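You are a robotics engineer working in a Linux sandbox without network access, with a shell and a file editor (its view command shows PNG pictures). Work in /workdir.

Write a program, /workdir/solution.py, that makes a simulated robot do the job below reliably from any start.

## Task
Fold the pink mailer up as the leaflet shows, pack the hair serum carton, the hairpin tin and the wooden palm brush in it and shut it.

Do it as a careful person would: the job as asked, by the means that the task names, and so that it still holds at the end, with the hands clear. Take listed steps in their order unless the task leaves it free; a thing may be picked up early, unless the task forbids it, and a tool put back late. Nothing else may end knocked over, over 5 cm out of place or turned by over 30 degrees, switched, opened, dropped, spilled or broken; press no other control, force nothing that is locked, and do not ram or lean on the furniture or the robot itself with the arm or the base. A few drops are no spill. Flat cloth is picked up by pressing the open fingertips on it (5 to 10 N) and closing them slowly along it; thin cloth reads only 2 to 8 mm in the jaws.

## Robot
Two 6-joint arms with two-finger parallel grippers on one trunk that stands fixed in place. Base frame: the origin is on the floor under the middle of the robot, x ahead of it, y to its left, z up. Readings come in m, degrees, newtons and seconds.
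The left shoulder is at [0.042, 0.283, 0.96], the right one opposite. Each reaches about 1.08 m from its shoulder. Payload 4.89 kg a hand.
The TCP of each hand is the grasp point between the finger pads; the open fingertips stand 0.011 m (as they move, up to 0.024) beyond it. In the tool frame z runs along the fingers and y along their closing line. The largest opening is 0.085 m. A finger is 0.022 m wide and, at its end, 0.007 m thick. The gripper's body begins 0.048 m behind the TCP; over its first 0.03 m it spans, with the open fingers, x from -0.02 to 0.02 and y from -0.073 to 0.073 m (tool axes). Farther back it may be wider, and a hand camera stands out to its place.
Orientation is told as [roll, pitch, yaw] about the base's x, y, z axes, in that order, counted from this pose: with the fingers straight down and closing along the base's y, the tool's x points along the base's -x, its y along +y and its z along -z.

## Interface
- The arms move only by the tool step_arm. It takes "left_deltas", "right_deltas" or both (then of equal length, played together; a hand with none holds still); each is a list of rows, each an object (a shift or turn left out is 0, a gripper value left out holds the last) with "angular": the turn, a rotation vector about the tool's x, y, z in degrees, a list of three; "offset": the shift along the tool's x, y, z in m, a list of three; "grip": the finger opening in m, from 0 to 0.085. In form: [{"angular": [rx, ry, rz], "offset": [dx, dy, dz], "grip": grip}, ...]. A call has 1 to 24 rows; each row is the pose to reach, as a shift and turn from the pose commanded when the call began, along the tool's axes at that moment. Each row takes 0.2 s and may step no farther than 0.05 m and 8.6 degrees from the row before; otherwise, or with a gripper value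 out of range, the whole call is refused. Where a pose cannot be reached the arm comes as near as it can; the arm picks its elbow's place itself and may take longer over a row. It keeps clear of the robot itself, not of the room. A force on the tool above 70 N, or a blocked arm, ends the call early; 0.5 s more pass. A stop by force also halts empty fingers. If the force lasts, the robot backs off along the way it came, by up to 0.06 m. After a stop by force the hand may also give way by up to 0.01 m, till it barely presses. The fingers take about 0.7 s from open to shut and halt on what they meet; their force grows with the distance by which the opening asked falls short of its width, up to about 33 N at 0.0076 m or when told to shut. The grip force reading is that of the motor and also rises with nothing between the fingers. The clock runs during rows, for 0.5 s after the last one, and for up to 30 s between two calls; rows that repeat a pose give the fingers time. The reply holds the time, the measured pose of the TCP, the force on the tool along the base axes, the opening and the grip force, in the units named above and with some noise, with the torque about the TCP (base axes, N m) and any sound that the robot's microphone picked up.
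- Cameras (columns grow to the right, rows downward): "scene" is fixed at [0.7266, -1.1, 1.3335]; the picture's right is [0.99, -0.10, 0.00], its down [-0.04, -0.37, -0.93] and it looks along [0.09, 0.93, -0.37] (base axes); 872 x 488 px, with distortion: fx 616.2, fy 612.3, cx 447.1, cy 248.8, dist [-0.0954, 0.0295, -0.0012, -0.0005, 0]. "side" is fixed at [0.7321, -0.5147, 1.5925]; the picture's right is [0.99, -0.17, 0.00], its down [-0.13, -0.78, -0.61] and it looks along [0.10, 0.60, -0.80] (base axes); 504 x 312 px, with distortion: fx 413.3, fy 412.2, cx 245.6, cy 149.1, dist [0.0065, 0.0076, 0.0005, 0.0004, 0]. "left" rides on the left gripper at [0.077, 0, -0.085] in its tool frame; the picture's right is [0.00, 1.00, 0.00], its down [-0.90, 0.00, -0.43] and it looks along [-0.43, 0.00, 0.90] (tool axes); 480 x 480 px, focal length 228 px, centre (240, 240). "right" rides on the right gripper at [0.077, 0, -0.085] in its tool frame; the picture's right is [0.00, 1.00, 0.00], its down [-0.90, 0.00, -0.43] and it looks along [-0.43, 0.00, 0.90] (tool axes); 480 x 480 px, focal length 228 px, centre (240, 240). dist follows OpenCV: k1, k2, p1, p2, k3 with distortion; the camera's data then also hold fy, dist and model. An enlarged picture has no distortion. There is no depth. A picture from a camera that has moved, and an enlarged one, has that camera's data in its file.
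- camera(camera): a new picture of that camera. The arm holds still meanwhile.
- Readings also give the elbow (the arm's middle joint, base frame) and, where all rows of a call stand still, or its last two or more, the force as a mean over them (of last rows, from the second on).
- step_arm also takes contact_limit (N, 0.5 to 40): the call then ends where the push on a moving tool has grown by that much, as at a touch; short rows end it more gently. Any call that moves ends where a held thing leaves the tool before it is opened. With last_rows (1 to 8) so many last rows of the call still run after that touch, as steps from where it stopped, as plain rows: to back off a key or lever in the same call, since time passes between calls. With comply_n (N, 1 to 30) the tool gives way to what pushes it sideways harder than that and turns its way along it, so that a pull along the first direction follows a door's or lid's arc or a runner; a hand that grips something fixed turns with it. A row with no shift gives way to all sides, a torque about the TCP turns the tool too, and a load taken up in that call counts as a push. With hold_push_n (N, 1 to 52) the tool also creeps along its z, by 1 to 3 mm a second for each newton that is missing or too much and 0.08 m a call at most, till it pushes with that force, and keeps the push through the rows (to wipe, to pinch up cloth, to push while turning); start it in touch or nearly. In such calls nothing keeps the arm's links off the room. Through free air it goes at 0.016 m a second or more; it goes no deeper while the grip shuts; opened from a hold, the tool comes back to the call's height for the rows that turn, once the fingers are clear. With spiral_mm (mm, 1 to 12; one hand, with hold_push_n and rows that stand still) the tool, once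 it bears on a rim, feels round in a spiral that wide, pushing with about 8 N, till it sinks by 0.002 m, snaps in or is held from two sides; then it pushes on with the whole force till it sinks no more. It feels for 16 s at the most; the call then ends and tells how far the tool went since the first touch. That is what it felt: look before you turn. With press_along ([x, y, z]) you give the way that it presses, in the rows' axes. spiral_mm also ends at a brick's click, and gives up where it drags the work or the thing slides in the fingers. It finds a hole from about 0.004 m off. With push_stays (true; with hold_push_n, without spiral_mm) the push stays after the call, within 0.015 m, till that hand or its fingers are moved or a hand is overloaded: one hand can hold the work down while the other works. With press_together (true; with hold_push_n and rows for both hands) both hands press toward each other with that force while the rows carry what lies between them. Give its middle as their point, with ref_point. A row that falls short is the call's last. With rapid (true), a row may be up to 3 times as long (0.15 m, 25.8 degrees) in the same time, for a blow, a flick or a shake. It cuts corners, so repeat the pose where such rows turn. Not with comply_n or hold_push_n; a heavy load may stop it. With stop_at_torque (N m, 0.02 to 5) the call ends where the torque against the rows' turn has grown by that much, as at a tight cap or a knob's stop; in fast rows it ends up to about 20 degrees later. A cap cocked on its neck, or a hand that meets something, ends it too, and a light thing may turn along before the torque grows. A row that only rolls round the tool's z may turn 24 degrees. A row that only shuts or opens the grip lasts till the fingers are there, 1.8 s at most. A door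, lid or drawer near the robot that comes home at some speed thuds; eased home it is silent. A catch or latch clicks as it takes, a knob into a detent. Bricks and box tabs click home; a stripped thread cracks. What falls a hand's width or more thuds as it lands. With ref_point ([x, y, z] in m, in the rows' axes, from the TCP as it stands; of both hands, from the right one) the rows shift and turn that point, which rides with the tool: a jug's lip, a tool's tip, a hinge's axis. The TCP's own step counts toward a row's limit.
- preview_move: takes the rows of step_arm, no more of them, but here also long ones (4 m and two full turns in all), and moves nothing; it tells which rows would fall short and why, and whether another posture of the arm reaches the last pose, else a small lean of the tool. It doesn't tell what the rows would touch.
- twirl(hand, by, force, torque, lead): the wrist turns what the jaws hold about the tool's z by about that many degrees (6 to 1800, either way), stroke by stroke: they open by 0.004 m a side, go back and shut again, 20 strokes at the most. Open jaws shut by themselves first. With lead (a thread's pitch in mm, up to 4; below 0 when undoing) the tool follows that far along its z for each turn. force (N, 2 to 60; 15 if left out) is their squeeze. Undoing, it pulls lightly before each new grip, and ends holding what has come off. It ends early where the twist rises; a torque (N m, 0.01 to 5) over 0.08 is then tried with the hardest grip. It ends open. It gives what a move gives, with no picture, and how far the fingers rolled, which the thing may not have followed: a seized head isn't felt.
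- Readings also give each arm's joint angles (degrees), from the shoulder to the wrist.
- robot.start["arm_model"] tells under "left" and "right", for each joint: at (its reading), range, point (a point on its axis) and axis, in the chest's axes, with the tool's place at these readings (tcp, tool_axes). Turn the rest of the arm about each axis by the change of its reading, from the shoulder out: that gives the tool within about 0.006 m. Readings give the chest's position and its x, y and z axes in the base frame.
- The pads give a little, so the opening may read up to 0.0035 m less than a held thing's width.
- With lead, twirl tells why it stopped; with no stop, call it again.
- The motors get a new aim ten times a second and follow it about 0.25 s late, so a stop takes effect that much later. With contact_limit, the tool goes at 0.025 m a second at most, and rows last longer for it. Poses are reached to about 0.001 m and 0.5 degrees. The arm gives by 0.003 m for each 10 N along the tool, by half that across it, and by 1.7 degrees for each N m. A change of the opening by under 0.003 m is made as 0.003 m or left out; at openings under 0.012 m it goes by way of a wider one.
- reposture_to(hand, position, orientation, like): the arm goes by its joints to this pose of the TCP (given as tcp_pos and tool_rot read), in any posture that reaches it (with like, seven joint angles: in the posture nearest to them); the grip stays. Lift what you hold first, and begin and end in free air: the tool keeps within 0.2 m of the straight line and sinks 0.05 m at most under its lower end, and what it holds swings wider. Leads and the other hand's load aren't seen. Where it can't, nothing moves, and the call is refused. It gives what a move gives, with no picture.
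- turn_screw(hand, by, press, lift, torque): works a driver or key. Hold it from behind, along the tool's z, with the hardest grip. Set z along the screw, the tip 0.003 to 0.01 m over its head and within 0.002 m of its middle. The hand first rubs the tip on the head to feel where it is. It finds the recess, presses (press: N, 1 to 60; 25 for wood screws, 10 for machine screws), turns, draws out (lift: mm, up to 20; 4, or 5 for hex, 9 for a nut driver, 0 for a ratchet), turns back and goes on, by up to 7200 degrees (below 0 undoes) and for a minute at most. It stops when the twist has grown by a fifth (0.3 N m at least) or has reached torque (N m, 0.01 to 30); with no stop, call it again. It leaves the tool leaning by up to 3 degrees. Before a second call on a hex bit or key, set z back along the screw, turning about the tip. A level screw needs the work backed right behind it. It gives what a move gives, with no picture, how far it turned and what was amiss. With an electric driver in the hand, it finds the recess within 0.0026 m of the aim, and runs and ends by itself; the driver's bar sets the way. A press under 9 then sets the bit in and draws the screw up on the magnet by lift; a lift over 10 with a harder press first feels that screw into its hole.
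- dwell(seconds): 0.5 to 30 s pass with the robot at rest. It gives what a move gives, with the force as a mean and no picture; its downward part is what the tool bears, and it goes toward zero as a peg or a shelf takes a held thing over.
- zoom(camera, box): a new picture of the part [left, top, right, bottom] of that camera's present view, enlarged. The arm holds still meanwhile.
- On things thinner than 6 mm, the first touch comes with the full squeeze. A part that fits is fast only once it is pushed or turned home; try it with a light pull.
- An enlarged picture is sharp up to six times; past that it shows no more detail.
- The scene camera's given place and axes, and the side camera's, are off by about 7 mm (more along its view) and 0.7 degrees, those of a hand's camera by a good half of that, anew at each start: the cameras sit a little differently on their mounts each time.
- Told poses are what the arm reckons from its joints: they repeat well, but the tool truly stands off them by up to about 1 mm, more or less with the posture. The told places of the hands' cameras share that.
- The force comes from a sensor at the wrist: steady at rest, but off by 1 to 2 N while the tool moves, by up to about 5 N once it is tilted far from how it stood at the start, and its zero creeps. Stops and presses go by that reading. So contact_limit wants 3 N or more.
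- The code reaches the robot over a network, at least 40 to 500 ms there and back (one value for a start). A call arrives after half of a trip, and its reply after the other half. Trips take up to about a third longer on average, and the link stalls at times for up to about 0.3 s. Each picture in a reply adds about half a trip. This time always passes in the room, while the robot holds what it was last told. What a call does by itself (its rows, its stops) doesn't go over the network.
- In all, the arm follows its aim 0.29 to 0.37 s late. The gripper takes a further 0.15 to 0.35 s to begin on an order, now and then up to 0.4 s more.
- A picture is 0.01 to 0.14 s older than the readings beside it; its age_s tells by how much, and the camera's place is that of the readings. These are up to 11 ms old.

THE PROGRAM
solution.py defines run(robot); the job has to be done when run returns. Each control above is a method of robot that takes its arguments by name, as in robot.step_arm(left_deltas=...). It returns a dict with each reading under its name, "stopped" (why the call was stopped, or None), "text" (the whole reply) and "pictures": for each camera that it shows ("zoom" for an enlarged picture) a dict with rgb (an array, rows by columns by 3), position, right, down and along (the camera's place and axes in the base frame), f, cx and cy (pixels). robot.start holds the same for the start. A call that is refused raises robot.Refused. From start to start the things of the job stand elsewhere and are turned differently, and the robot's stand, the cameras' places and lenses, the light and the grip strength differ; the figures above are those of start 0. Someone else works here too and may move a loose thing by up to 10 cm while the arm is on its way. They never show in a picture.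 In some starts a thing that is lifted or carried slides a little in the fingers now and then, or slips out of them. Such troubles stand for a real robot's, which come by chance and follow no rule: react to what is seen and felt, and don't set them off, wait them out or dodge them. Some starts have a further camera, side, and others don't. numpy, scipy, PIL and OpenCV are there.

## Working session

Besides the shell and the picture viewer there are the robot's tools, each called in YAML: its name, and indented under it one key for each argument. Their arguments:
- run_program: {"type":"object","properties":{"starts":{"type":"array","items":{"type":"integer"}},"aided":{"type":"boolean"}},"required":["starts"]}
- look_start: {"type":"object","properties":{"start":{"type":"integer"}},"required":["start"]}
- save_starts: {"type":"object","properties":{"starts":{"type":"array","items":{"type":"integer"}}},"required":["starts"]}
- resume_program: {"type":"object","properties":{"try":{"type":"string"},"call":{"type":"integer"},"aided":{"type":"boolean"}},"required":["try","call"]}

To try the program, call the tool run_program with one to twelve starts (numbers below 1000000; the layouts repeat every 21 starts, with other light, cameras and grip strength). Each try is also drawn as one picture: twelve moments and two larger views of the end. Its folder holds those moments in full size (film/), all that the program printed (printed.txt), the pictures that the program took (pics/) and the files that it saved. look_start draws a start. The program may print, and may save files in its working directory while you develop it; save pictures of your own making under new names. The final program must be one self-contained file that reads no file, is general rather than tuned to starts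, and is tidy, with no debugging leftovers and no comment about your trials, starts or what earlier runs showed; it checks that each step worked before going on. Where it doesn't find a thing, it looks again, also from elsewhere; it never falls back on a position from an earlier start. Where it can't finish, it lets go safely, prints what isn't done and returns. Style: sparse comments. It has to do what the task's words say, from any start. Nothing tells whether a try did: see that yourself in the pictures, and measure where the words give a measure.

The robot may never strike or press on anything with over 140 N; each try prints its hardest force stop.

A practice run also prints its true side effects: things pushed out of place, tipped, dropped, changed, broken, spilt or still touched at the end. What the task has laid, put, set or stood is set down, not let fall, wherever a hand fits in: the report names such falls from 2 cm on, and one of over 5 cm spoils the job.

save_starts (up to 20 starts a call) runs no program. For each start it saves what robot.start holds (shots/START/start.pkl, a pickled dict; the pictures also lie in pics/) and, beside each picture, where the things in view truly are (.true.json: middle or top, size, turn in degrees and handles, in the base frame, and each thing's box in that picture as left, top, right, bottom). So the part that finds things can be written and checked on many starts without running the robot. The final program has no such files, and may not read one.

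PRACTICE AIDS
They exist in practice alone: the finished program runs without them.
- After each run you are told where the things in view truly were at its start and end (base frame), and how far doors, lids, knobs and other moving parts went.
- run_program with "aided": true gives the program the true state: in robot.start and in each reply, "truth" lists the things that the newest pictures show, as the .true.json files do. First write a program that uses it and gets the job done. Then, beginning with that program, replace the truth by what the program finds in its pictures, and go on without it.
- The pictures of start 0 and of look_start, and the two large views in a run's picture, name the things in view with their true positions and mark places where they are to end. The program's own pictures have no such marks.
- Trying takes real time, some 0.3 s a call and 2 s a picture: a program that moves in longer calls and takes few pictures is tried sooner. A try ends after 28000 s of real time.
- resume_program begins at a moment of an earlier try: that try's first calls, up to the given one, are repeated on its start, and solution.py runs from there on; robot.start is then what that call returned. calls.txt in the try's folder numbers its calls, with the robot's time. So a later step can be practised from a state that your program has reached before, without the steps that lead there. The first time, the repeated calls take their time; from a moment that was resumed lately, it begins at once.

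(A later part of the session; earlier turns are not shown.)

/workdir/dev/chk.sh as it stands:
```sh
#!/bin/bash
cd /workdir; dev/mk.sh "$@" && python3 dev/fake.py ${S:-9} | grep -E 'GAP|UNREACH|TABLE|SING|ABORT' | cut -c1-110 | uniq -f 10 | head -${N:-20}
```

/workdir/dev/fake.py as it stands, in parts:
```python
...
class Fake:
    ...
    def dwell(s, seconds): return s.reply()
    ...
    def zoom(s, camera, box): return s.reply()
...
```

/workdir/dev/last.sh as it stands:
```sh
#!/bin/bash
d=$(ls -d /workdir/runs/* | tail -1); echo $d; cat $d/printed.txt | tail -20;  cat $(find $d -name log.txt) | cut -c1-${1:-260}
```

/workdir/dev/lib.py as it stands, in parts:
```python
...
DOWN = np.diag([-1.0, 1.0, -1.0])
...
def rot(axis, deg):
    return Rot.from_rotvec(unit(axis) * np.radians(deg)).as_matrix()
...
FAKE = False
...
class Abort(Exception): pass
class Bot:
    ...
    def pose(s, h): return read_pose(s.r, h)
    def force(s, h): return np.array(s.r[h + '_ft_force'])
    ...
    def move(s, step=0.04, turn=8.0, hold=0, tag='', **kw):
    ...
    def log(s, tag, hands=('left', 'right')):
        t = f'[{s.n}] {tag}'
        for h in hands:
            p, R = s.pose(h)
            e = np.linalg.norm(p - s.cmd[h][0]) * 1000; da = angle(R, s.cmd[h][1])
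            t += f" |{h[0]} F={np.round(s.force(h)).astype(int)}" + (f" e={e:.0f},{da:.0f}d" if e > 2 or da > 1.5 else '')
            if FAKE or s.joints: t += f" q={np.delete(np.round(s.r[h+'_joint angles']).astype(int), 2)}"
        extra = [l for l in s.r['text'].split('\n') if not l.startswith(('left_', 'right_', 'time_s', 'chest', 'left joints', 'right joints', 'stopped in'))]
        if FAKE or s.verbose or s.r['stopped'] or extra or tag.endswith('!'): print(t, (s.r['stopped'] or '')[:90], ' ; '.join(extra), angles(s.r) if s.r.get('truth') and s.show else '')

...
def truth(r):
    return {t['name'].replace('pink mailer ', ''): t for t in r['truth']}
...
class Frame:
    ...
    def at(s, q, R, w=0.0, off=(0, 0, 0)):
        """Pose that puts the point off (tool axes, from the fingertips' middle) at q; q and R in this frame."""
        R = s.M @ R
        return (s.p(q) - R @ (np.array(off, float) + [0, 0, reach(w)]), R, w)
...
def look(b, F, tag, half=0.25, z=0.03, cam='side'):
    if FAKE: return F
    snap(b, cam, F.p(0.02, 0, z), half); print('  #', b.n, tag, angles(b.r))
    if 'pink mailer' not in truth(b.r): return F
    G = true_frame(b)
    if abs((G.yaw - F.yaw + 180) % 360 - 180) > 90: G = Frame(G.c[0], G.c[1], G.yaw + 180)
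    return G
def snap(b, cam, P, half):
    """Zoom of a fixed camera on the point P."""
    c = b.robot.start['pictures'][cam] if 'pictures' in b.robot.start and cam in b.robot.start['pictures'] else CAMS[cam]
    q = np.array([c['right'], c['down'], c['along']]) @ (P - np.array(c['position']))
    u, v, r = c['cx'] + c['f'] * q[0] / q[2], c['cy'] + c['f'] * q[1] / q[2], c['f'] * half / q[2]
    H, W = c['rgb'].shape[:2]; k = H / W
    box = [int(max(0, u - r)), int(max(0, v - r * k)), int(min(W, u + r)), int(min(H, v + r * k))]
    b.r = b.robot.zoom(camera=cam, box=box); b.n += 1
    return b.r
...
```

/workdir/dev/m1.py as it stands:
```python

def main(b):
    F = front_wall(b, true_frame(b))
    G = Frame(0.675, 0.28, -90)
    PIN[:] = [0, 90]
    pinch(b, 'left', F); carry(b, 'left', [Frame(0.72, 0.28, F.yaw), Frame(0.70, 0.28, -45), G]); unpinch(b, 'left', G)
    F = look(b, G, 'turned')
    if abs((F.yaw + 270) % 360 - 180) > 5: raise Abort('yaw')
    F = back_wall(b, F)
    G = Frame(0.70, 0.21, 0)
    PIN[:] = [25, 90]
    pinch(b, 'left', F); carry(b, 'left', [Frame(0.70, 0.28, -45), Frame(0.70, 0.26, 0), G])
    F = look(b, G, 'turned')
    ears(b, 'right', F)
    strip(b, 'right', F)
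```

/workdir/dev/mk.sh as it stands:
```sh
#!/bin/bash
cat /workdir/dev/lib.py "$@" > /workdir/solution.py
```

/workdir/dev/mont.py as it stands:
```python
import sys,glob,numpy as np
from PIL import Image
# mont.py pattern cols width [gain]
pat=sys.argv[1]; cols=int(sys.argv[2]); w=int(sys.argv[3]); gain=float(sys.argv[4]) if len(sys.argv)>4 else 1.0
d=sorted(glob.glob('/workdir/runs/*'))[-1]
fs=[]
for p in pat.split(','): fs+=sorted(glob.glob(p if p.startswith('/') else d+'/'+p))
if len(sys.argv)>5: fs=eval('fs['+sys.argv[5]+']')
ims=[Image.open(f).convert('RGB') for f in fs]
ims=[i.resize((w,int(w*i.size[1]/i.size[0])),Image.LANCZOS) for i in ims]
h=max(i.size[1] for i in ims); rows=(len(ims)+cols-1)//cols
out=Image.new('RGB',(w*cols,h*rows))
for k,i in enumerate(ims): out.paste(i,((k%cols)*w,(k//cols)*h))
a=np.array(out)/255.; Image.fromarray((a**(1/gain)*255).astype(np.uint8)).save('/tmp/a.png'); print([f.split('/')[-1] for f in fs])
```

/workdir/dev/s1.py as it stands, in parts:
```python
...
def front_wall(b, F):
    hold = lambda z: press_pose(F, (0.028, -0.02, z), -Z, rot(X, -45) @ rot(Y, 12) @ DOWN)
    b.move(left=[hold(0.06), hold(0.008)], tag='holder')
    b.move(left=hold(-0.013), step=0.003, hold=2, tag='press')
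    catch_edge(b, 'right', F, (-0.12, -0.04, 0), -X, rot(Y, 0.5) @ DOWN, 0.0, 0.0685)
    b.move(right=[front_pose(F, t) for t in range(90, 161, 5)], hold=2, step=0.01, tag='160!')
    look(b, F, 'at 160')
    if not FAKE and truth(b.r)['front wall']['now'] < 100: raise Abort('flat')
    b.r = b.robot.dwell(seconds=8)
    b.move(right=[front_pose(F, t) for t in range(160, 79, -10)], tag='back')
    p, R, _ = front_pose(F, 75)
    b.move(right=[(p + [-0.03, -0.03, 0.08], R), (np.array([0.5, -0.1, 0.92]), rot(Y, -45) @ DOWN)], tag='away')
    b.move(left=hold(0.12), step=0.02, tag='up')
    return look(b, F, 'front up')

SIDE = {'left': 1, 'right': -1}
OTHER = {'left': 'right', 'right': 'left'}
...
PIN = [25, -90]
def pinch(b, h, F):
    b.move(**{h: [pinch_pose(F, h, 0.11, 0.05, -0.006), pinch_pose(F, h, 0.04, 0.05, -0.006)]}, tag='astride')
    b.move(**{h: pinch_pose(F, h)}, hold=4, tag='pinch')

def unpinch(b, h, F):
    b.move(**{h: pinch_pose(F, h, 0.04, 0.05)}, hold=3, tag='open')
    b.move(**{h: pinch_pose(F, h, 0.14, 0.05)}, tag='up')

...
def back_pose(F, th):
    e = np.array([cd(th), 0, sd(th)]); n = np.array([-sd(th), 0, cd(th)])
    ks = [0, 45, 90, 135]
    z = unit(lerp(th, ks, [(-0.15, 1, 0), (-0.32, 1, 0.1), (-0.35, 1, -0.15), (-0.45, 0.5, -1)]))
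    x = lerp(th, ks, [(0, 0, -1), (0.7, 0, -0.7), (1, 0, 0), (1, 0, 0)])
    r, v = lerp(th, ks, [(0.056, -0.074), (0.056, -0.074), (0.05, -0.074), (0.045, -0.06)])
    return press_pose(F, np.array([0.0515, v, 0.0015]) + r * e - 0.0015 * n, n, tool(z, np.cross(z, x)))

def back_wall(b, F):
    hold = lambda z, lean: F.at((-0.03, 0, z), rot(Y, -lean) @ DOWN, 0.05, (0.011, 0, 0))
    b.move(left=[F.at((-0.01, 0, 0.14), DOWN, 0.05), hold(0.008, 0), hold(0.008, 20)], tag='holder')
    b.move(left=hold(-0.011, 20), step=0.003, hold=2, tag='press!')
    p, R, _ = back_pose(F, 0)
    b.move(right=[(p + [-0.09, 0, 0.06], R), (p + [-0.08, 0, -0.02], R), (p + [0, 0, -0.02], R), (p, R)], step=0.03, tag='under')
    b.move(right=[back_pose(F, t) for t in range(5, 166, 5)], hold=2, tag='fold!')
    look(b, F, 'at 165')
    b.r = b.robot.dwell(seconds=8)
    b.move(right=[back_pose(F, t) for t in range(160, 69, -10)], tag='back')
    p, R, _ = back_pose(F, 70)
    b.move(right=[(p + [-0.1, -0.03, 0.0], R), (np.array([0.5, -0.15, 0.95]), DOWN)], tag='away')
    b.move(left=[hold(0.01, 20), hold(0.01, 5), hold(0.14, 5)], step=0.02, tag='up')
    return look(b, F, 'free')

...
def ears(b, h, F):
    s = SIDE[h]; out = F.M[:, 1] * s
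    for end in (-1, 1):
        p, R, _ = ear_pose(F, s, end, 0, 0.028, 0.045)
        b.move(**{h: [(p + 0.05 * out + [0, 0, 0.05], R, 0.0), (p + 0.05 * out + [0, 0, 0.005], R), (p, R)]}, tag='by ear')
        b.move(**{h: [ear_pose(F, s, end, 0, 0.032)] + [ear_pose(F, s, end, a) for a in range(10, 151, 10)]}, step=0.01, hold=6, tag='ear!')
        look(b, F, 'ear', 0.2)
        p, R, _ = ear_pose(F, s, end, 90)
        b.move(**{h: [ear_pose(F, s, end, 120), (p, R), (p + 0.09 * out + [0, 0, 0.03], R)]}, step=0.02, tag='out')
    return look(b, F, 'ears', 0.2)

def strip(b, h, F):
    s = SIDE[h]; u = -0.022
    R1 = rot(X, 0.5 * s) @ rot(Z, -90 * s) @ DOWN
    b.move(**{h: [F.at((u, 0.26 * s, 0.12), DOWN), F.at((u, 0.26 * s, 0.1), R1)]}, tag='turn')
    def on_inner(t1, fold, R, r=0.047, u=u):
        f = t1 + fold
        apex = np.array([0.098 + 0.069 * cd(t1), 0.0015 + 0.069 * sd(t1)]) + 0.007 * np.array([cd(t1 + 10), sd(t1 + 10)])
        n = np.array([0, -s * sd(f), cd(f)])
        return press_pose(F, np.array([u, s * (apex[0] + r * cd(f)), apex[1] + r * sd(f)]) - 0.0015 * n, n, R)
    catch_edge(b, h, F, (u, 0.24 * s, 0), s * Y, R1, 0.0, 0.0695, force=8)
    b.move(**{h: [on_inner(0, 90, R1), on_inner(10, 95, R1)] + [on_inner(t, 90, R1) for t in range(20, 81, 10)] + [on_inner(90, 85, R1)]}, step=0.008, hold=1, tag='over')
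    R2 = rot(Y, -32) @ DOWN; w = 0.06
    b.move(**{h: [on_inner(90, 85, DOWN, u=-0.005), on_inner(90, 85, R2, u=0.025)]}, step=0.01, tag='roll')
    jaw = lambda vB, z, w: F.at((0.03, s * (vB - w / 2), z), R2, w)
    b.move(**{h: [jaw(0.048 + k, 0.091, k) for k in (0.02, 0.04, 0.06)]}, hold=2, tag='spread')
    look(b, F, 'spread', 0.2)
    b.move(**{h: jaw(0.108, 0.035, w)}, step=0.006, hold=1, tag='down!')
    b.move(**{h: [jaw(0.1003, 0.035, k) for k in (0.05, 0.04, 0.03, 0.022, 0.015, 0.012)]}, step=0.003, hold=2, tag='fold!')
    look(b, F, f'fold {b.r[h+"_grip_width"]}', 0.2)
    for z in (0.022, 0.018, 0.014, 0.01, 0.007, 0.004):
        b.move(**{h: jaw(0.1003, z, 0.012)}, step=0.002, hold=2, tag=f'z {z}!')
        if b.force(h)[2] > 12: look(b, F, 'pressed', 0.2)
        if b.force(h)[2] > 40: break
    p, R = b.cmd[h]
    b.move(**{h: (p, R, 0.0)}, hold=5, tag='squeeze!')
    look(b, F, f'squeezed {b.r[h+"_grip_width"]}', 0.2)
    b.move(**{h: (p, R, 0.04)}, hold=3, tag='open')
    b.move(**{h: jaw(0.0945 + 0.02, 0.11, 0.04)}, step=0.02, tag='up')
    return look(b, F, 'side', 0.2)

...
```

```bash
cd /workdir && python3 - <<'E'
s=open('dev/lib.py').read()
s=s.replace("b.r = b.robot.zoom(camera=cam, box=box); b.n += 1","b.r = {**b.r, **b.robot.zoom(camera=cam, box=box)}; b.n += 1")
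s=s.replace("        if FAKE or s.verbose or s.r['stopped'] or extra","        if FAKE or s.verbose or (s.r['stopped'] and 'held thing' not in s.r['stopped']) or extra")
open('dev/lib.py','w').write(s)
s=open('dev/s1.py').read()
s=s.replace("for z in (0.022, 0.018, 0.014, 0.01, 0.007, 0.004):","for z in (0.018, 0.01, 0.005, 0, -0.005, -0.01, -0.015):").replace("> 40: break","> 45: break")
s=s.replace("    look(b, F, 'at 160')\n    if not FAKE and truth(b.r)['front wall']['now'] < 100: raise Abort('flat')\n","").replace("    look(b, F, 'at 165')\n","").replace("        look(b, F, 'ear', 0.2)\n","")
for t in ("160!","press!","fold!')\n    b.r","ear!","lift!"): s=s.replace("tag='"+t,"tag='"+t.replace('!',''))
s=s.replace("    return look(b, F, 'front up')","    F = look(b, F, 'front up')\n    if not FAKE and truth(b.r)['front wall']['now'] < 60: raise Abort('flat')\n    return F")
open('dev/s1.py','w').write(s)
E
dev/chk.sh dev/s1.py dev/m1.py
```

```text
[57] over |r F=[0 0 0] q=[ 34  58  47 104  90 -56]  GAP 0.022 cam-w3  
[58] roll |r F=[0 0 0] q=[ 38  54  67 147 109  34]  GAP 0.018 cam-w3  
[59] spread |r F=[0 0 0] q=[ 36  52  71 150 108  32]  GAP 0.026 cam-w3  
```

run_program:
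  starts: [9]
  aided: true

```text
start 9: the program ran to its end; ended at 233 s after 85 calls; force stops 0; side effects: gift box front is still touched; picture: runs/024_start9/film.png
truly, at the start (base frame, m): pink mailer middle [0.776, 0.173, 0.741], turned -99.0 degrees; hair serum carton middle [0.838, -0.153, 0.757], turned -85.0 degrees; pink mailer inside top [0.78, 0.172, 0.743], turned -99.0 degrees; hairpin tin middle [0.754, -0.167, 0.756], turned -78.0 degrees; wooden palm brush middle [0.922, -0.14, 0.757], turned -75.0 degrees; pink mailer left front ear middle [0.712, 0.302, 0.741], turned to -0.0 degrees (shut 90.0, open 0.0); pink mailer front wall middle [0.691, 0.187, 0.741], turned to 0.0 degrees (shut 90.0, open 0.0); pink mailer left outer wall middle [0.798, 0.304, 0.741], turned to -0.0 degrees (shut 90.0, open 0.0); goods board middle [0.838, -0.153, 0.744], turned -81.0 degrees; pink mailer left wall top middle [0.804, 0.341, 0.741], turned to -0.0 degrees (shut 90.0, open 0.0); pink mailer left inner wall middle [0.81, 0.378, 0.741], turned to -0.0 degrees (shut 90.0, open 0.0); pink mailer left back ear middle [0.878, 0.275, 0.741], turned to 0.0 degrees (shut 90.0, open 0.0); pink mailer back wall middle [0.861, 0.158, 0.741], turned to -0.0 degrees (shut 90.0, open 0.0); pink mailer right inner wall middle [0.742, -0.032, 0.741], turned to -0.0 degrees (shut 90.0, open 0.0); pink mailer right front ear middle [0.673, 0.07, 0.741], turned to -0.0 degrees (shut 90.0, open 0.0); hair towel middle [0.989, -0.393, 0.758], its own corners [[0.944, -0.27, 0.744], [1.063, -0.308, 0.743], [1.13, -0.418, 0.743], [0.932, -0.479, 0.743]], 34% lying open
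truly, at the end (base frame, m): pink mailer middle [0.7, 0.209, 0.742], turned -90.0 degrees; hair serum carton middle [0.838, -0.153, 0.757], turned -85.0 degrees; pink mailer inside top [0.704, 0.209, 0.743], turned -90.0 degrees; hairpin tin middle [0.754, -0.167, 0.756], turned -78.0 degrees; wooden palm brush middle [0.922, -0.14, 0.757], turned -75.0 degrees; pink mailer right inner wall middle [0.7, 0.098, 0.815], turned to 70.9 degrees (shut 90.0, open 0.0); pink mailer left front ear middle [0.638, 0.325, 0.775], turned to -27.5 degrees (shut 90.0, open 0.0); pink mailer front wall middle [0.648, 0.21, 0.776], turned to 90.0 degrees (shut 90.0, open 0.0); pink mailer right wall top middle [0.699, 0.067, 0.798], turned to 35.5 degrees (shut 90.0, open 0.0); pink mailer right lid wing middle [0.799, 0.097, 0.844], turned to 1.2 degrees (shut 90.0, open 0.0); pink mailer right back ear middle [0.736, 0.11, 0.778], turned to 79.3 degrees (shut 90.0, open 0.0); pink mailer right front ear middle [0.671, 0.113, 0.775], turned to 86.2 degrees (shut 90.0, open 0.0); pink mailer right outer wall middle [0.7, 0.089, 0.768], turned to 50.7 degrees (shut 90.0, open 0.0); pink mailer left outer wall middle [0.7, 0.342, 0.742], turned to 0.2 degrees (shut 90.0, open 0.0); pink mailer back wall middle [0.758, 0.209, 0.775], turned to 78.5 degrees (shut 90.0, open 0.0); pink mailer lid middle [0.801, 0.209, 0.844], turned to -33.8 degrees (shut 90.0, open 0.0)
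truly, parts that move: pink mailer left front ear turns from 90 (shut) to 0 (open) degrees: -0 at the start, -51.9 to -0 on the way, -27.5 at the end; pink mailer front wall turns from 90 (shut) to 0 (open) degrees: 0 at the start, 0 to 153.2 on the way, 90 at the end; pink mailer left outer wall turns from 90 (shut) to 0 (open) degrees: -0 at the start, -0.1 to 0.3 on the way, 0.2 at the end; pink mailer left wall top turns from 90 (shut) to 0 (open) degrees: -0 at the start, -0 to -0 on the way, -0 at the end; pink mailer left inner wall turns from 90 (shut) to 0 (open) degrees: -0 at the start, -0 to -0 on the way, -0 at the end; pink mailer left back ear turns from 90 (shut) to 0 (open) degrees: 0 at the start, -39.7 to 0.1 on the way, -19.9 at the end; pink mailer back wall turns from 90 (shut) to 0 (open) degrees: -0 at the start, -0 to 149.9 on the way, 78.5 at the end; pink mailer right inner wall turns from 90 (shut) to 0 (open) degrees: -0 at the start, -0 to 122.4 on the way, 70.9 at the end
```

```bash
cd /workdir && dev/last.sh 200 | tail -n +8 && python3 dev/mont.py 'pics/*zoom.png' 3 560 1.3 -6:
```

```text
  edge z0=0.1 d=-4.3 f=8.3
  # 64 spread bw=76 fw=90 lfe=-28 low=0 l=-34 rbe=88 rfe=89 riw=81 rlw=1 row=84 rwt=9 M=[0.7, 0.21, 0.742] 0.0 tilt 0
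[65] down! |r F=[-2  0  1]   
[66] fold! |r F=[-1  1 -2]   
  # 67 fold 0.0136 bw=76 fw=90 lbe=-20 lfe=-28 low=0 rbe=90 rfe=90 riw=122 rlw=1 row=90 rwt=51 M=[0.699, 0.209, 0.742] 0.0 tilt 0
[68] z 0.018! |r F=[-2  0  4] e=3,0d   
[69] z 0.01! |r F=[-4 -2 16] e=10,0d   
  # 70 pressed bw=77 fw=90 lbe=-20 lfe=-28 low=0 rbe=90 rfe=90 riw=122 rlw=1 row=90 rwt=53 M=[0.699, 0.209, 0.741] 0.0 tilt 0
[71] z 0.005! |r F=[-3 -2 24] e=14,0d   
  # 72 pressed bw=77 fw=90 lbe=-20 lfe=-28 low=0 rbe=90 rfe=90 riw=121 rlw=1 row=90 rwt=54 M=[0.699, 0.209, 0.742] 0.0 tilt 0
[73] z 0! |r F=[-4 -3 31] e=19,0d   
  # 74 pressed bw=77 fw=90 lbe=-20 lfe=-28 low=0 rbe=90 rfe=90 riw=119 rlw=1 row=90 rwt=56 M=[0.699, 0.209, 0.742] 0.0 tilt 0
[75] z -0.005! |r F=[-5 -4 40] e=23,0d   
  # 76 pressed bw=78 fw=90 lbe=-20 lfe=-28 low=0 rbe=90 rfe=90 riw=116 rlw=1 row=90 rwt=59 M=[0.699, 0.209, 0.742] 0.0 tilt 0
[77] z -0.01! |r F=[-5 -5 47] e=28,1d   
  # 78 pressed bw=78 fw=90 lbe=-20 lfe=-28 low=0 rbe=90 rfe=90 riw=113 rlw=1 row=90 rwt=62 M=[0.699, 0.209, 0.742] 0.0 tilt 0
[79] squeeze! |r F=[-4 -7 48] e=27,2d   
  # 80 squeezed 0.0101 bw=79 fw=90 lbe=-20 lfe=-28 low=0 rbe=90 rfe=90 riw=117 rlw=1 row=90 rwt=63 M=[0.699, 0.21, 0.742] 0.0 tilt 0
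  # 83 side bw=79 fw=90 lfe=-28 low=0 l=-34 rbe=79 rfe=86 riw=71 rlw=1 row=51 rwt=36 M=[0.7, 0.209, 0.742] 0.0 tilt 0
['099_zoom.png', '102_zoom.png', '104_zoom.png', '106_zoom.png', '108_zoom.png', '112_zoom.png']
```

```bash
cd /workdir && python3 - <<'E'
s=open('dev/s1.py').read()
s=s.replace("b.move(right=[back_pose(F, t) for t in range(5, 166, 5)], hold=2, tag='fold')","b.move(right=[back_pose(F, t) for t in range(5, 181, 5)], hold=2, tag='fold!')\n    look(b, F, 'back max')")
s=s.replace("[back_pose(F, t) for t in range(160, 69, -10)]","[back_pose(F, t) for t in range(170, 69, -10)]")
open('dev/s1.py','w').write(s)
E
dev/chk.sh dev/s1.py dev/m1.py
```

```text
[57] over |r F=[0 0 0] q=[ 34  58  47 104  90 -56]  GAP 0.022 cam-w3  
[58] roll |r F=[0 0 0] q=[ 38  54  67 147 109  34]  GAP 0.018 cam-w3  
[59] spread |r F=[0 0 0] q=[ 36  52  71 150 108  32]  GAP 0.026 cam-w3  
```

run_program:
  starts: [9]
  aided: true

```text
start 9: the program ran to its end; ended at 240 s after 90 calls; force stops 0; side effects: gift box front is still touched; picture: runs/025_start9/film.png
truly, at the start (base frame, m): pink mailer middle [0.776, 0.173, 0.741], turned -99.0 degrees; hair serum carton middle [0.838, -0.153, 0.757], turned -85.0 degrees; pink mailer inside top [0.78, 0.172, 0.743], turned -99.0 degrees; hairpin tin middle [0.754, -0.167, 0.756], turned -78.0 degrees; wooden palm brush middle [0.922, -0.14, 0.757], turned -75.0 degrees; pink mailer left front ear middle [0.712, 0.302, 0.741], turned to -0.0 degrees (shut 90.0, open 0.0); pink mailer front wall middle [0.691, 0.187, 0.741], turned to 0.0 degrees (shut 90.0, open 0.0); pink mailer left outer wall middle [0.798, 0.304, 0.741], turned to -0.0 degrees (shut 90.0, open 0.0); goods board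 middle [0.838, -0.153, 0.744], turned -81.0 degrees; pink mailer left wall top middle [0.804, 0.341, 0.741], turned to -0.0 degrees (shut 90.0, open 0.0); pink mailer left inner wall middle [0.81, 0.378, 0.741], turned to -0.0 degrees (shut 90.0, open 0.0); pink mailer left back ear middle [0.878, 0.275, 0.741], turned to 0.0 degrees (shut 90.0, open 0.0); pink mailer back wall middle [0.861, 0.158, 0.741], turned to -0.0 degrees (shut 90.0, open 0.0); pink mailer right inner wall middle [0.742, -0.032, 0.741], turned to -0.0 degrees (shut 90.0, open 0.0); pink mailer right front ear middle [0.673, 0.07, 0.741], turned to -0.0 degrees (shut 90.0, open 0.0); hair towel middle [0.989, -0.393, 0.758], its own corners [[0.944, -0.27, 0.744], [1.063, -0.308, 0.743], [1.13, -0.418, 0.743], [0.932, -0.479, 0.743]], 34% lying open
truly, at the end (base frame, m): pink mailer middle [0.7, 0.21, 0.742], turned -90.0 degrees; hair serum carton middle [0.838, -0.153, 0.757], turned -85.0 degrees; pink mailer inside top [0.704, 0.21, 0.743], turned -90.0 degrees; hairpin tin middle [0.754, -0.167, 0.756], turned -78.0 degrees; wooden palm brush middle [0.922, -0.14, 0.757], turned -75.0 degrees; pink mailer left front ear middle [0.638, 0.325, 0.775], turned to -27.5 degrees (shut 90.0, open 0.0); pink mailer right inner wall middle [0.7, 0.101, 0.812], turned to 71.1 degrees (shut 90.0, open 0.0); pink mailer front wall middle [0.648, 0.21, 0.776], turned to 90.0 degrees (shut 90.0, open 0.0); pink mailer right wall top middle [0.7, 0.068, 0.799], turned to 41.2 degrees (shut 90.0, open 0.0); pink mailer right lid wing middle [0.798, 0.097, 0.843], turned to 1.2 degrees (shut 90.0, open 0.0); pink mailer right back ear middle [0.734, 0.111, 0.778], turned to 79.1 degrees (shut 90.0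, open 0.0); pink mailer right front ear middle [0.671, 0.113, 0.775], turned to 86.2 degrees (shut 90.0, open 0.0); pink mailer right outer wall middle [0.7, 0.09, 0.769], turned to 50.9 degrees (shut 90.0, open 0.0); pink mailer left outer wall middle [0.7, 0.343, 0.742], turned to 0.2 degrees (shut 90.0, open 0.0); pink mailer back wall middle [0.757, 0.21, 0.776], turned to 80.8 degrees (shut 90.0, open 0.0); pink mailer lid middle [0.799, 0.21, 0.843], turned to -38.5 degrees (shut 90.0, open 0.0)
truly, parts that move: pink mailer left front ear turns from 90 (shut) to 0 (open) degrees: -0 at the start, -52.1 to -0 on the way, -27.5 at the end; pink mailer front wall turns from 90 (shut) to 0 (open) degrees: 0 at the start, 0 to 153.2 on the way, 90 at the end; pink mailer left outer wall turns from 90 (shut) to 0 (open) degrees: -0 at the start, -0 to 0.3 on the way, 0.2 at the end; pink mailer left wall top turns from 90 (shut) to 0 (open) degrees: -0 at the start, -0 to -0 on the way, -0 at the end; pink mailer left inner wall turns from 90 (shut) to 0 (open) degrees: -0 at the start, -0 to -0 on the way, 0 at the end; pink mailer left back ear turns from 90 (shut) to 0 (open) degrees: 0 at the start, -59.4 to 0.1 on the way, -32.7 at the end; pink mailer back wall turns from 90 (shut) to 0 (open) degrees: -0 at the start, -0 to 155.4 on the way, 80.8 at the end; pink mailer right inner wall turns from 90 (shut) to 0 (open) degrees: -0 at the start, -0 to 123 on the way, 71.1 at the end
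```

```bash
cd /workdir && dev/last.sh 200 | tail -n +4 | sed 's/M=.*//' && python3 dev/mont.py 'pics/*zoom.png' 3 560 1.3 2:8
```

```text
  # 24 turned bw=0 fw=90 lbe=0 lfe=-28 liw=-0 low=0 lwt=0 rbe=0 rfe=-28 row=0 rwt=-0 
[28] fold! |r F=[-3 -6  1]   
[29] fold! |r F=[ -8 -14  20] e=12,1d   
  # 30 back max bw=155 fw=80 lbe=-58 lfe=-28 llw=0 l=-70 rbe=-53 rfe=-28 rlw=1 row=-1 rwt=-0 
  # 35 free bw=87 fw=80 lbe=-33 lfe=-28 llw=0 l=-38 rbe=-28 rfe=-28 rlw=1 row=-1 tf=0 
  # 40 turned bw=84 fw=90 lbe=-33 lfe=-28 liw=0 llw=0 low=0 lwt=0 l=-38 rfe=-28 row=0 
  # 49 ears bw=83 fw=90 lbe=-33 lfe=-28 low=0 rbe=79 rfe=85 riw=-0 rlw=1 row=0 rwt=-0 
  edge z0=0.1 d=-6.1 f=10.2
  # 66 spread bw=80 fw=90 lfe=-28 low=0 l=-38 rbe=88 rfe=89 riw=84 rlw=1 row=83 rwt=8 
[67] down! |r F=[-1 -1  3]   
[68] fold! |r F=[-1  0 -1] e=2,0d   
  # 69 fold 0.0133 bw=80 fw=90 lfe=-28 low=0 l=-38 rbe=90 rfe=90 riw=122 rlw=1 row=90 rwt=52 
[70] z 0.018! |r F=[-2  0  0] e=8,0d stopped in row 5 (right hand): the held thing left the tool; the commanded pose is now the  
[71] z 0.018! |r F=[-1 -1  2] e=2,0d   
[72] z 0.01! |r F=[-3 -3 13] e=9,0d   
  # 73 pressed bw=80 fw=90 lbe=-33 lfe=-28 low=0 rbe=90 rfe=90 riw=112 rlw=1 row=90 rwt=64 
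[74] z 0.005! |r F=[-4 -4 21] e=13,0d   
  # 75 pressed bw=80 fw=90 lbe=-33 lfe=-28 low=0 rbe=90 rfe=90 riw=109 rlw=1 row=90 rwt=67 
[76] z 0! |r F=[-5 -6 29] e=17,0d   
  # 77 pressed bw=80 fw=90 lbe=-33 lfe=-28 low=0 rbe=90 rfe=90 riw=107 rlw=1 row=90 rwt=69 
[78] z -0.005! |r F=[-6 -7 37] e=22,1d   
  # 79 pressed bw=81 fw=90 lbe=-33 lfe=-28 low=0 rbe=90 rfe=90 riw=106 rlw=1 row=90 rwt=70 
[80] z -0.01! |r F=[-4 -5 45] e=27,1d   
  # 81 pressed bw=81 fw=90 lbe=-33 lfe=-28 low=0 rbe=90 rfe=90 riw=106 rlw=1 row=90 rwt=70 
[82] z -0.015! |r F=[-4 -6 54] e=32,1d   
  # 83 pressed bw=81 fw=90 lbe=-33 lfe=-28 low=0 rbe=90 rfe=90 riw=106 rlw=1 row=90 rwt=71 
[84] squeeze! |r F=[-6 -8 54] e=32,1d   
  # 85 squeezed 0.0123 bw=81 fw=90 lbe=-33 lfe=-28 low=0 rbe=89 rfe=90 riw=107 rlw=1 row=90 rwt=70 
  # 88 side bw=81 fw=90 lfe=-28 low=0 l=-38 rbe=79 rfe=86 riw=71 rlw=1 row=51 rwt=41 
['044_zoom.png', '052_zoom.png', '059_zoom.png', '071_zoom.png', '092_zoom.png', '095_zoom.png']
```

```bash
cd /workdir && python3 - <<'E'
s=open('dev/s1.py').read()
s=s.replace("[back_pose(F, t) for t in range(5, 181, 5)], hold=2, tag='fold!')\n    look(b, F, 'back max')","[back_pose(F, t) for t in range(5, 171, 5)], hold=2, tag='fold')")
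s=s.replace("range(10, 151, 10)","range(10, 161, 10)")
old=s[s.index("    for z in (0.018, 0.01, 0.005"):]
new='''    for z in (0.018, 0.01, 0.005, 0, -0.005, -0.01):
        b.move(**{h: jaw(0.1003, z, 0.012)}, step=0.002, hold=2, tag=f'z {z}!')
        if b.force(h)[2] > 8: look(b, F, 'pressed', 0.2)
        if b.force(h)[2] > 30: break
    p, R = b.cmd[h]
    b.move(**{h: (p, R, 0.0)}, hold=5, tag='squeeze!')
    look(b, F, f'squeezed {b.r[h+"_grip_width"]}', 0.2)
    b.move(**{h: (b.pose(h)[0] - [0, 0, 0.002], R)}, hold=1, tag='ease')
    return look(b, F, 'side', 0.2)

def astride(F, h, z, w, u=0.012):
    return F.at((u, SIDE[h] * 0.095, z), rot(Y, -32) @ DOWN, 0.0)[:2] + (w,)

def clamp_ears(b, h, F):
    s = SIDE[h]
    b.move(**{h: [F.at((0, s * 0.2, 0.13), DOWN, 0.05), astride(F, h, 0.11, 0.05), astride(F, h, 0.032, 0.05)]}, tag='astride')
    b.move(**{h: astride(F, h, 0.032, 0.0)}, hold=4, tag='clamp')

def square(b, h, F):
    b.move(**{h: astride(F, h, 0.01, 0.0)}, step=0.003, hold=2, tag='square!')

def release(b, h, F):
    p, R = b.cmd[h]
    b.move(**{h: (b.pose(h)[0], R)}, tag='ease')
    p, R = b.cmd[h]
    b.move(**{h: (p, R, 0.04)}, hold=3, tag='open')
    b.move(**{h: (p + [0, 0, 0.1], R)}, step=0.02, tag='up')
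'''
open('dev/s1.py','w').write(s.replace(old,new))
m=open('dev/m1.py').read()
m=m[:m.index("    ears(b, 'right', F)")]+"""    ears(b, 'right', F)
    unpinch(b, 'left', F)
    b.move(left=F.at((0, 0.22, 0.14), DOWN, 0.0), right=F.at((-0.05, -0.12, 0.14), DOWN), tag='swap')
    PIN[:] = [25, -90]
    pinch(b, 'right', F)
    F = ears(b, 'left', F)
    clamp_ears(b, 'left', F)
    unpinch(b, 'right', F)
    square(b, 'left', F)
    F = look(b, F, 'square')
    strip(b, 'right', F)
    release(b, 'left', F)
    F = look(b, F, 'released')
    strip(b, 'left', F)
    release(b, 'left', F); release(b, 'right', F)
    b.move(left=F.at((-0.1, 0.22, 0.2), DOWN), right=F.at((-0.1, -0.3, 0.2), DOWN), tag='clear')
    look(b, F, 'tray')
    b.robot.dwell(seconds=20)
    look(b, F, 'tray')
"""
open('dev/m1.py','w').write(m)
E
dev/chk.sh dev/s1.py dev/m1.py
```

```text
(no output)
```

run_program:
  starts: [9]
  aided: true

```text
start 9: the program ran to its end; ended at 378 s after 136 calls; force stops 0; side effects: gift box right side is still touched; gift box right inner is still touched; picture: runs/026_start9/film.png
truly, at the start (base frame, m): pink mailer middle [0.776, 0.173, 0.741], turned -99.0 degrees; hair serum carton middle [0.838, -0.153, 0.757], turned -85.0 degrees; pink mailer inside top [0.78, 0.172, 0.743], turned -99.0 degrees; hairpin tin middle [0.754, -0.167, 0.756], turned -78.0 degrees; wooden palm brush middle [0.922, -0.14, 0.757], turned -75.0 degrees; pink mailer left front ear middle [0.712, 0.302, 0.741], turned to -0.0 degrees (shut 90.0, open 0.0); pink mailer front wall middle [0.691, 0.187, 0.741], turned to 0.0 degrees (shut 90.0, open 0.0); pink mailer left outer wall middle [0.798, 0.304, 0.741], turned to -0.0 degrees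 (shut 90.0, open 0.0); goods board middle [0.838, -0.153, 0.744], turned -81.0 degrees; pink mailer left wall top middle [0.804, 0.341, 0.741], turned to -0.0 degrees (shut 90.0, open 0.0); pink mailer left inner wall middle [0.81, 0.378, 0.741], turned to -0.0 degrees (shut 90.0, open 0.0); pink mailer left back ear middle [0.878, 0.275, 0.741], turned to 0.0 degrees (shut 90.0, open 0.0); pink mailer back wall middle [0.861, 0.158, 0.741], turned to -0.0 degrees (shut 90.0, open 0.0); pink mailer right inner wall middle [0.742, -0.032, 0.741], turned to -0.0 degrees (shut 90.0, open 0.0); pink mailer right front ear middle [0.673, 0.07, 0.741], turned to -0.0 degrees (shut 90.0, open 0.0); hair towel middle [0.989, -0.393, 0.758], its own corners [[0.944, -0.27, 0.744], [1.063, -0.308, 0.743], [1.13, -0.418, 0.743], [0.932, -0.479, 0.743]], 34% lying open
truly, at the end (base frame, m): pink mailer middle [0.551, -0.054, 0.83], turned -79.0 degrees; hair serum carton middle [0.838, -0.153, 0.757], turned -85.0 degrees; pink mailer inside top [0.555, -0.053, 0.83], turned -79.0 degrees; hairpin tin middle [0.754, -0.167, 0.756], turned -78.0 degrees; wooden palm brush middle [0.922, -0.14, 0.757], turned -75.0 degrees; pink mailer right wall top middle [0.578, -0.081, 0.957], turned to -24.9 degrees (shut 90.0, open 0.0); pink mailer right inner wall middle [0.572, -0.064, 0.931], turned to 139.6 degrees (shut 90.0, open 0.0); pink mailer right back ear middle [0.599, -0.097, 0.914], turned to 88.2 degrees (shut 90.0, open 0.0); pink mailer right outer wall middle [0.571, -0.102, 0.927], turned to 80.6 degrees (shut 90.0, open 0.0); pink mailer right lid wing middle [0.668, -0.058, 0.964], turned to 1.0 degrees (shut 90.0, open 0.0); pink mailer right front ear middle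 [0.542, -0.097, 0.925], turned to 88.9 degrees (shut 90.0, open 0.0); pink mailer back wall middle [0.609, -0.031, 0.842], turned to 86.9 degrees (shut 90.0, open 0.0); pink mailer lid middle [0.654, 0.02, 0.884], turned to -37.0 degrees (shut 90.0, open 0.0); pink mailer front wall middle [0.507, -0.028, 0.864], turned to 91.0 degrees (shut 90.0, open 0.0); pink mailer tuck flap middle [0.715, 0.064, 0.915], turned to -0.0 degrees (shut 90.0, open 0.0); pink mailer left back ear middle [0.573, 0.037, 0.779], turned to 85.3 degrees (shut 90.0, open 0.0)
truly, parts that move: pink mailer left front ear turns from 90 (shut) to 0 (open) degrees: -0 at the start, -52.1 to 155.4 on the way, 88.3 at the end; pink mailer front wall turns from 90 (shut) to 0 (open) degrees: 0 at the start, 0 to 153.2 on the way, 91 at the end; pink mailer left outer wall turns from 90 (shut) to 0 (open) degrees: -0 at the start, -0 to 90.3 on the way, 70.8 at the end; pink mailer left wall top turns from 90 (shut) to 0 (open) degrees: -0 at the start, -5.5 to 11.9 on the way, 1.5 at the end; pink mailer left inner wall turns from 90 (shut) to 0 (open) degrees: -0 at the start, -0 to 139.3 on the way, 82.5 at the end; pink mailer left back ear turns from 90 (shut) to 0 (open) degrees: 0 at the start, -54.7 to 153.3 on the way, 85.3 at the end; pink mailer back wall turns from 90 (shut) to 0 (open) degrees: -0 at the start, -0 to 154 on the way, 86.9 at the end; pink mailer right inner wall turns from 90 (shut) to 0 (open) degrees: -0 at the start, -0 to 142.8 on the way, 139.6 at the end
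```

```bash
cd /workdir && dev/last.sh 200 | tail -n +4 | sed 's/ tilt 0//' && python3 dev/mont.py 'pics/*zoom.png' 3 560 1.3 5:7 >/dev/null
```

```text
  # 24 turned bw=-0 fw=90 lbe=0 lfe=-28 liw=-0 low=0 lwt=0 rbe=0 rfe=-28 row=0 rwt=-0 M=[0.676, 0.279, 0.741] -90.0
  # 34 free bw=86 fw=80 lbe=-30 lfe=-28 llw=0 l=-37 rbe=-26 rfe=-28 rlw=1 row=-1 tf=-0 M=[0.678, 0.281, 0.741] 269.0
  # 39 turned bw=83 fw=90 lbe=-30 lfe=-28 liw=-0 llw=0 low=0 lwt=-0 l=-37 rfe=-28 row=0 M=[0.7, 0.21, 0.742] 0.0
  # 48 ears bw=78 fw=90 lbe=-29 lfe=-28 low=0 lwt=-0 rbe=83 rfe=92 riw=-0 row=0 rwt=-0 M=[0.7, 0.21, 0.742] 0.0
  # 62 ears bw=75 fw=90 lbe=86 lfe=87 liw=-0 low=0 lwt=-0 rbe=83 rfe=92 row=0 rwt=-0 M=[0.698, 0.21, 0.742] 0.0
[67] square! |l F=[-2  1 24] e=12,1d   
  # 68 square bw=89 fw=93 lbe=90 lfe=90 liw=-0 llw=0 low=0 lwt=-0 l=-37 rbe=83 rfe=92 M=[0.703, 0.21, 0.741] 0.0
  edge z0=-0.1 d=-1.8 f=9.0
  # 81 spread lbe=91 lfe=91 low=0 lwt=-0 l=-37 rbe=89 rfe=92 riw=83 rlw=1 row=84 rwt=8 M=[0.704, 0.211, 0.741] 0.0
[82] down! |r F=[-2 -2  3]   
[83] fold! |r F=[-2 16 -4] e=8,1d   
  # 84 fold 0.0584 bw=91 lbe=83 lfe=84 low=0 lwt=-0 rbe=89 rfe=89 riw=131 rlw=1 row=87 rwt=1 M=[0.702, 0.201, 0.742] -2.0
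[85] z 0.018! |r F=[-5 12 22] e=13,1d   
  # 86 pressed bw=92 lbe=83 lfe=83 low=0 lwt=-0 rbe=89 rfe=89 riw=134 rlw=1 row=88 rwt=-1 M=[0.702, 0.2, 0.741] -2.0
[87] z 0.01! |r F=[-4  8 35] e=20,2d   
  # 88 pressed bw=92 lbe=82 lfe=83 low=0 lwt=-0 rbe=89 rfe=89 riw=140 rlw=1 row=88 rwt=-7 M=[0.702, 0.2, 0.741] -2.0
[89] squeeze! |r F=[ 0 12 34] e=19,2d   
  # 90 squeezed 0.057 bw=92 lbe=83 lfe=83 low=0 lwt=-0 rbe=89 rfe=89 riw=143 rlw=1 row=89 rwt=-9 M=[0.702, 0.2, 0.741] -2.0
  # 92 side bw=92 lbe=83 lfe=83 low=0 lwt=-0 rbe=89 rfe=89 riw=140 rlw=1 row=89 rwt=-4 M=[0.702, 0.201, 0.741] -2.0
  # 96 released bw=91 fw=91 lbe=86 lfe=88 llw=0 rbe=90 rfe=90 riw=121 rlw=1 row=90 rwt=59 M=[0.701, 0.218, 0.742] 0.0
  edge z0=0.4 d=-5.5 f=8.8
  # 112 spread lbe=89 lfe=89 liw=79 llw=0 low=86 lwt=9 rbe=90 rfe=90 riw=119 row=90 rwt=61 M=[0.701, 0.218, 0.741] 0.0
[113] down! |l F=[2 1 6] e=2,0d   
[114] fold! |l F=[  1 -22  -2] e=8,1d   
  # 115 fold 0.0605 bw=91 lbe=89 lfe=89 liw=129 low=86 lwt=0 rbe=90 rfe=90 riw=119 row=90 rwt=60 M=[0.699, 0.226, 0.743] 0.0
[116] z 0.018! |l F=[  2 -20  25] e=14,1d   
  # 117 pressed bw=91 lbe=89 lfe=89 liw=134 low=88 lwt=-1 rbe=90 rfe=90 riw=120 row=90 rwt=60 M=[0.699, 0.226, 0.742] 0.0 tilt 1
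[118] z 0.01! |l F=[ -1 -19  40] e=20,2d   
  # 119 pressed bw=91 lbe=89 lfe=89 liw=138 low=88 lwt=-4 rbe=90 rfe=90 riw=120 row=90 rwt=60 M=[0.699, 0.226, 0.743] 0.0 tilt 1
[120] squeeze! |l F=[ -1 -19  39] e=20,2d   
  # 121 squeezed 0.0588 bw=91 lbe=89 lfe=89 liw=139 low=88 lwt=-5 rbe=90 rfe=90 riw=120 row=90 rwt=60 M=[0.699, 0.225, 0.743] 0.0 tilt 1
  # 123 side bw=91 lbe=89 lfe=89 liw=138 low=88 lwt=-5 rbe=90 rfe=90 riw=119 row=90 rwt=60 M=[0.699, 0.223, 0.742] 1.0
  # 132 tray bw=87 fw=91 lbe=85 l=-37 rbe=88 rfe=89 riw=139 rlw=1 row=80 rwt=-24 tf=-0 M=[0.551, -0.055, 0.83] 11.0 tilt 48
  # 133 tray bw=87 fw=91 lbe=85 l=-37 rbe=88 rfe=89 riw=140 rlw=1 row=81 rwt=-25 tf=-0 M=[0.551, -0.054, 0.83] 11.0 tilt 47
```

```bash
cd /workdir && python3 - <<'E'
s=open('dev/s1.py').read()
old=s[s.index("    b.move(**{h: jaw(0.108, 0.035, w)}"):s.index("    look(b, F, f'fold {b.r")]
new='''    if ease: b.move(**{OTHER[h]: (b.pose(OTHER[h])[0] - [0, 0, 0.003], b.cmd[OTHER[h]][1])}, tag='ease!')
    b.move(**{h: [jaw(0.108, 0.065, w), jaw(0.104, 0.062, 0.048), jaw(0.102, 0.06, 0.036), jaw(0.102, 0.06, 0.036), jaw(0.102, 0.038, 0.036)]}, step=0.004, hold=1, tag='down!')
    look(b, F, 'down', 0.2)
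    b.move(**{h: [jaw(0.1003, 0.035, k) for k in (0.03, 0.022, 0.015, 0.012)]}, step=0.003, hold=2, tag='fold!')
    if b.r[h + '_grip_width'] > 0.02: look(b, F, 'jam'); raise Abort('jam')
'''
s=s.replace(old,new).replace("def strip(b, h, F):","def strip(b, h, F, ease):").replace("    look(b, F, 'spread', 0.2)\n","")
open('dev/s1.py','w').write(s)
m=open('dev/m1.py').read()
m=m.replace("strip(b, 'right', F)","strip(b, 'right', F, True)").replace("strip(b, 'left', F)","strip(b, 'left', F, False)")
open('dev/m1.py','w').write(m)
E
dev/chk.sh dev/s1.py dev/m1.py
```

```text
(no output)
```

run_program:
  starts: [9]
  aided: true

```text
start 9: the program ran to its end; ended at 385 s after 140 calls; force stops 0; side effects: none; picture: runs/027_start9/film.png
truly, at the start (base frame, m): pink mailer middle [0.776, 0.173, 0.741], turned -99.0 degrees; hair serum carton middle [0.838, -0.153, 0.757], turned -85.0 degrees; pink mailer inside top [0.78, 0.172, 0.743], turned -99.0 degrees; hairpin tin middle [0.754, -0.167, 0.756], turned -78.0 degrees; wooden palm brush middle [0.922, -0.14, 0.757], turned -75.0 degrees; pink mailer left front ear middle [0.712, 0.302, 0.741], turned to -0.0 degrees (shut 90.0, open 0.0); pink mailer front wall middle [0.691, 0.187, 0.741], turned to 0.0 degrees (shut 90.0, open 0.0); pink mailer left outer wall middle [0.798, 0.304, 0.741], turned to -0.0 degrees (shut 90.0, open 0.0); goods board middle [0.838, -0.153, 0.744], turned -81.0 degrees; pink mailer left wall top middle [0.804, 0.341, 0.741], turned to -0.0 degrees (shut 90.0, open 0.0); pink mailer left inner wall middle [0.81, 0.378, 0.741], turned to -0.0 degrees (shut 90.0, open 0.0); pink mailer left back ear middle [0.878, 0.275, 0.741], turned to 0.0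 degrees (shut 90.0, open 0.0); pink mailer back wall middle [0.861, 0.158, 0.741], turned to -0.0 degrees (shut 90.0, open 0.0); pink mailer right inner wall middle [0.742, -0.032, 0.741], turned to -0.0 degrees (shut 90.0, open 0.0); pink mailer right front ear middle [0.673, 0.07, 0.741], turned to -0.0 degrees (shut 90.0, open 0.0); hair towel middle [0.989, -0.393, 0.758], its own corners [[0.944, -0.27, 0.744], [1.063, -0.308, 0.743], [1.13, -0.418, 0.743], [0.932, -0.479, 0.743]], 34% lying open
truly, at the end (base frame, m): pink mailer middle [0.697, 0.188, 0.741], turned -91.0 degrees; hair serum carton middle [0.838, -0.153, 0.757], turned -85.0 degrees; pink mailer inside top [0.701, 0.188, 0.743], turned -91.0 degrees; hairpin tin middle [0.754, -0.167, 0.756], turned -78.0 degrees; wooden palm brush middle [0.922, -0.14, 0.757], turned -75.0 degrees; pink mailer left wall top middle [0.7, 0.331, 0.798], turned to 39.2 degrees (shut 90.0, open 0.0); pink mailer left inner wall middle [0.7, 0.299, 0.81], turned to 75.9 degrees (shut 90.0, open 0.0); pink mailer right wall top middle [0.695, 0.047, 0.799], turned to 39.3 degrees (shut 90.0, open 0.0); pink mailer right inner wall middle [0.695, 0.079, 0.81], turned to 75.0 degrees (shut 90.0, open 0.0); pink mailer left front ear middle [0.671, 0.284, 0.774], turned to 88.3 degrees (shut 90.0, open 0.0); pink mailer left outer wall middle [0.7, 0.309, 0.768], turned to 49.8 degrees (shut 90.0, open 0.0); pink mailer left lid wing middle [0.79, 0.299, 0.847], turned to 0.1 degrees (shut 90.0, open 0.0); pink mailer right outer wall middle [0.695, 0.068, 0.769], turned to 51.1 degrees (shut 90.0, open 0.0); pink mailer right lid wing middle [0.785, 0.074, 0.847], turned to 0.9 degrees (shut 90.0, open 0.0);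 pink mailer right front ear middle [0.667, 0.093, 0.774], turned to 88.7 degrees (shut 90.0, open 0.0); pink mailer left back ear middle [0.731, 0.285, 0.776], turned to 84.7 degrees (shut 90.0, open 0.0)
truly, parts that move: pink mailer left front ear turns from 90 (shut) to 0 (open) degrees: -0 at the start, -51 to 157.6 on the way, 88.3 at the end; pink mailer front wall turns from 90 (shut) to 0 (open) degrees: 0 at the start, 0 to 152.9 on the way, 91.2 at the end; pink mailer left outer wall turns from 90 (shut) to 0 (open) degrees: -0 at the start, -0.1 to 90.4 on the way, 49.8 at the end; pink mailer left wall top turns from 90 (shut) to 0 (open) degrees: -0 at the start, -0 to 70.1 on the way, 39.2 at the end; pink mailer left inner wall turns from 90 (shut) to 0 (open) degrees: -0 at the start, -0 to 135.7 on the way, 75.9 at the end; pink mailer left back ear turns from 90 (shut) to 0 (open) degrees: 0 at the start, -54.6 to 152.2 on the way, 84.7 at the end; pink mailer back wall turns from 90 (shut) to 0 (open) degrees: -0 at the start, -0 to 154 on the way, 89.6 at the end; pink mailer right inner wall turns from 90 (shut) to 0 (open) degrees: -0 at the start, -0 to 133.4 on the way, 75 at the end
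```

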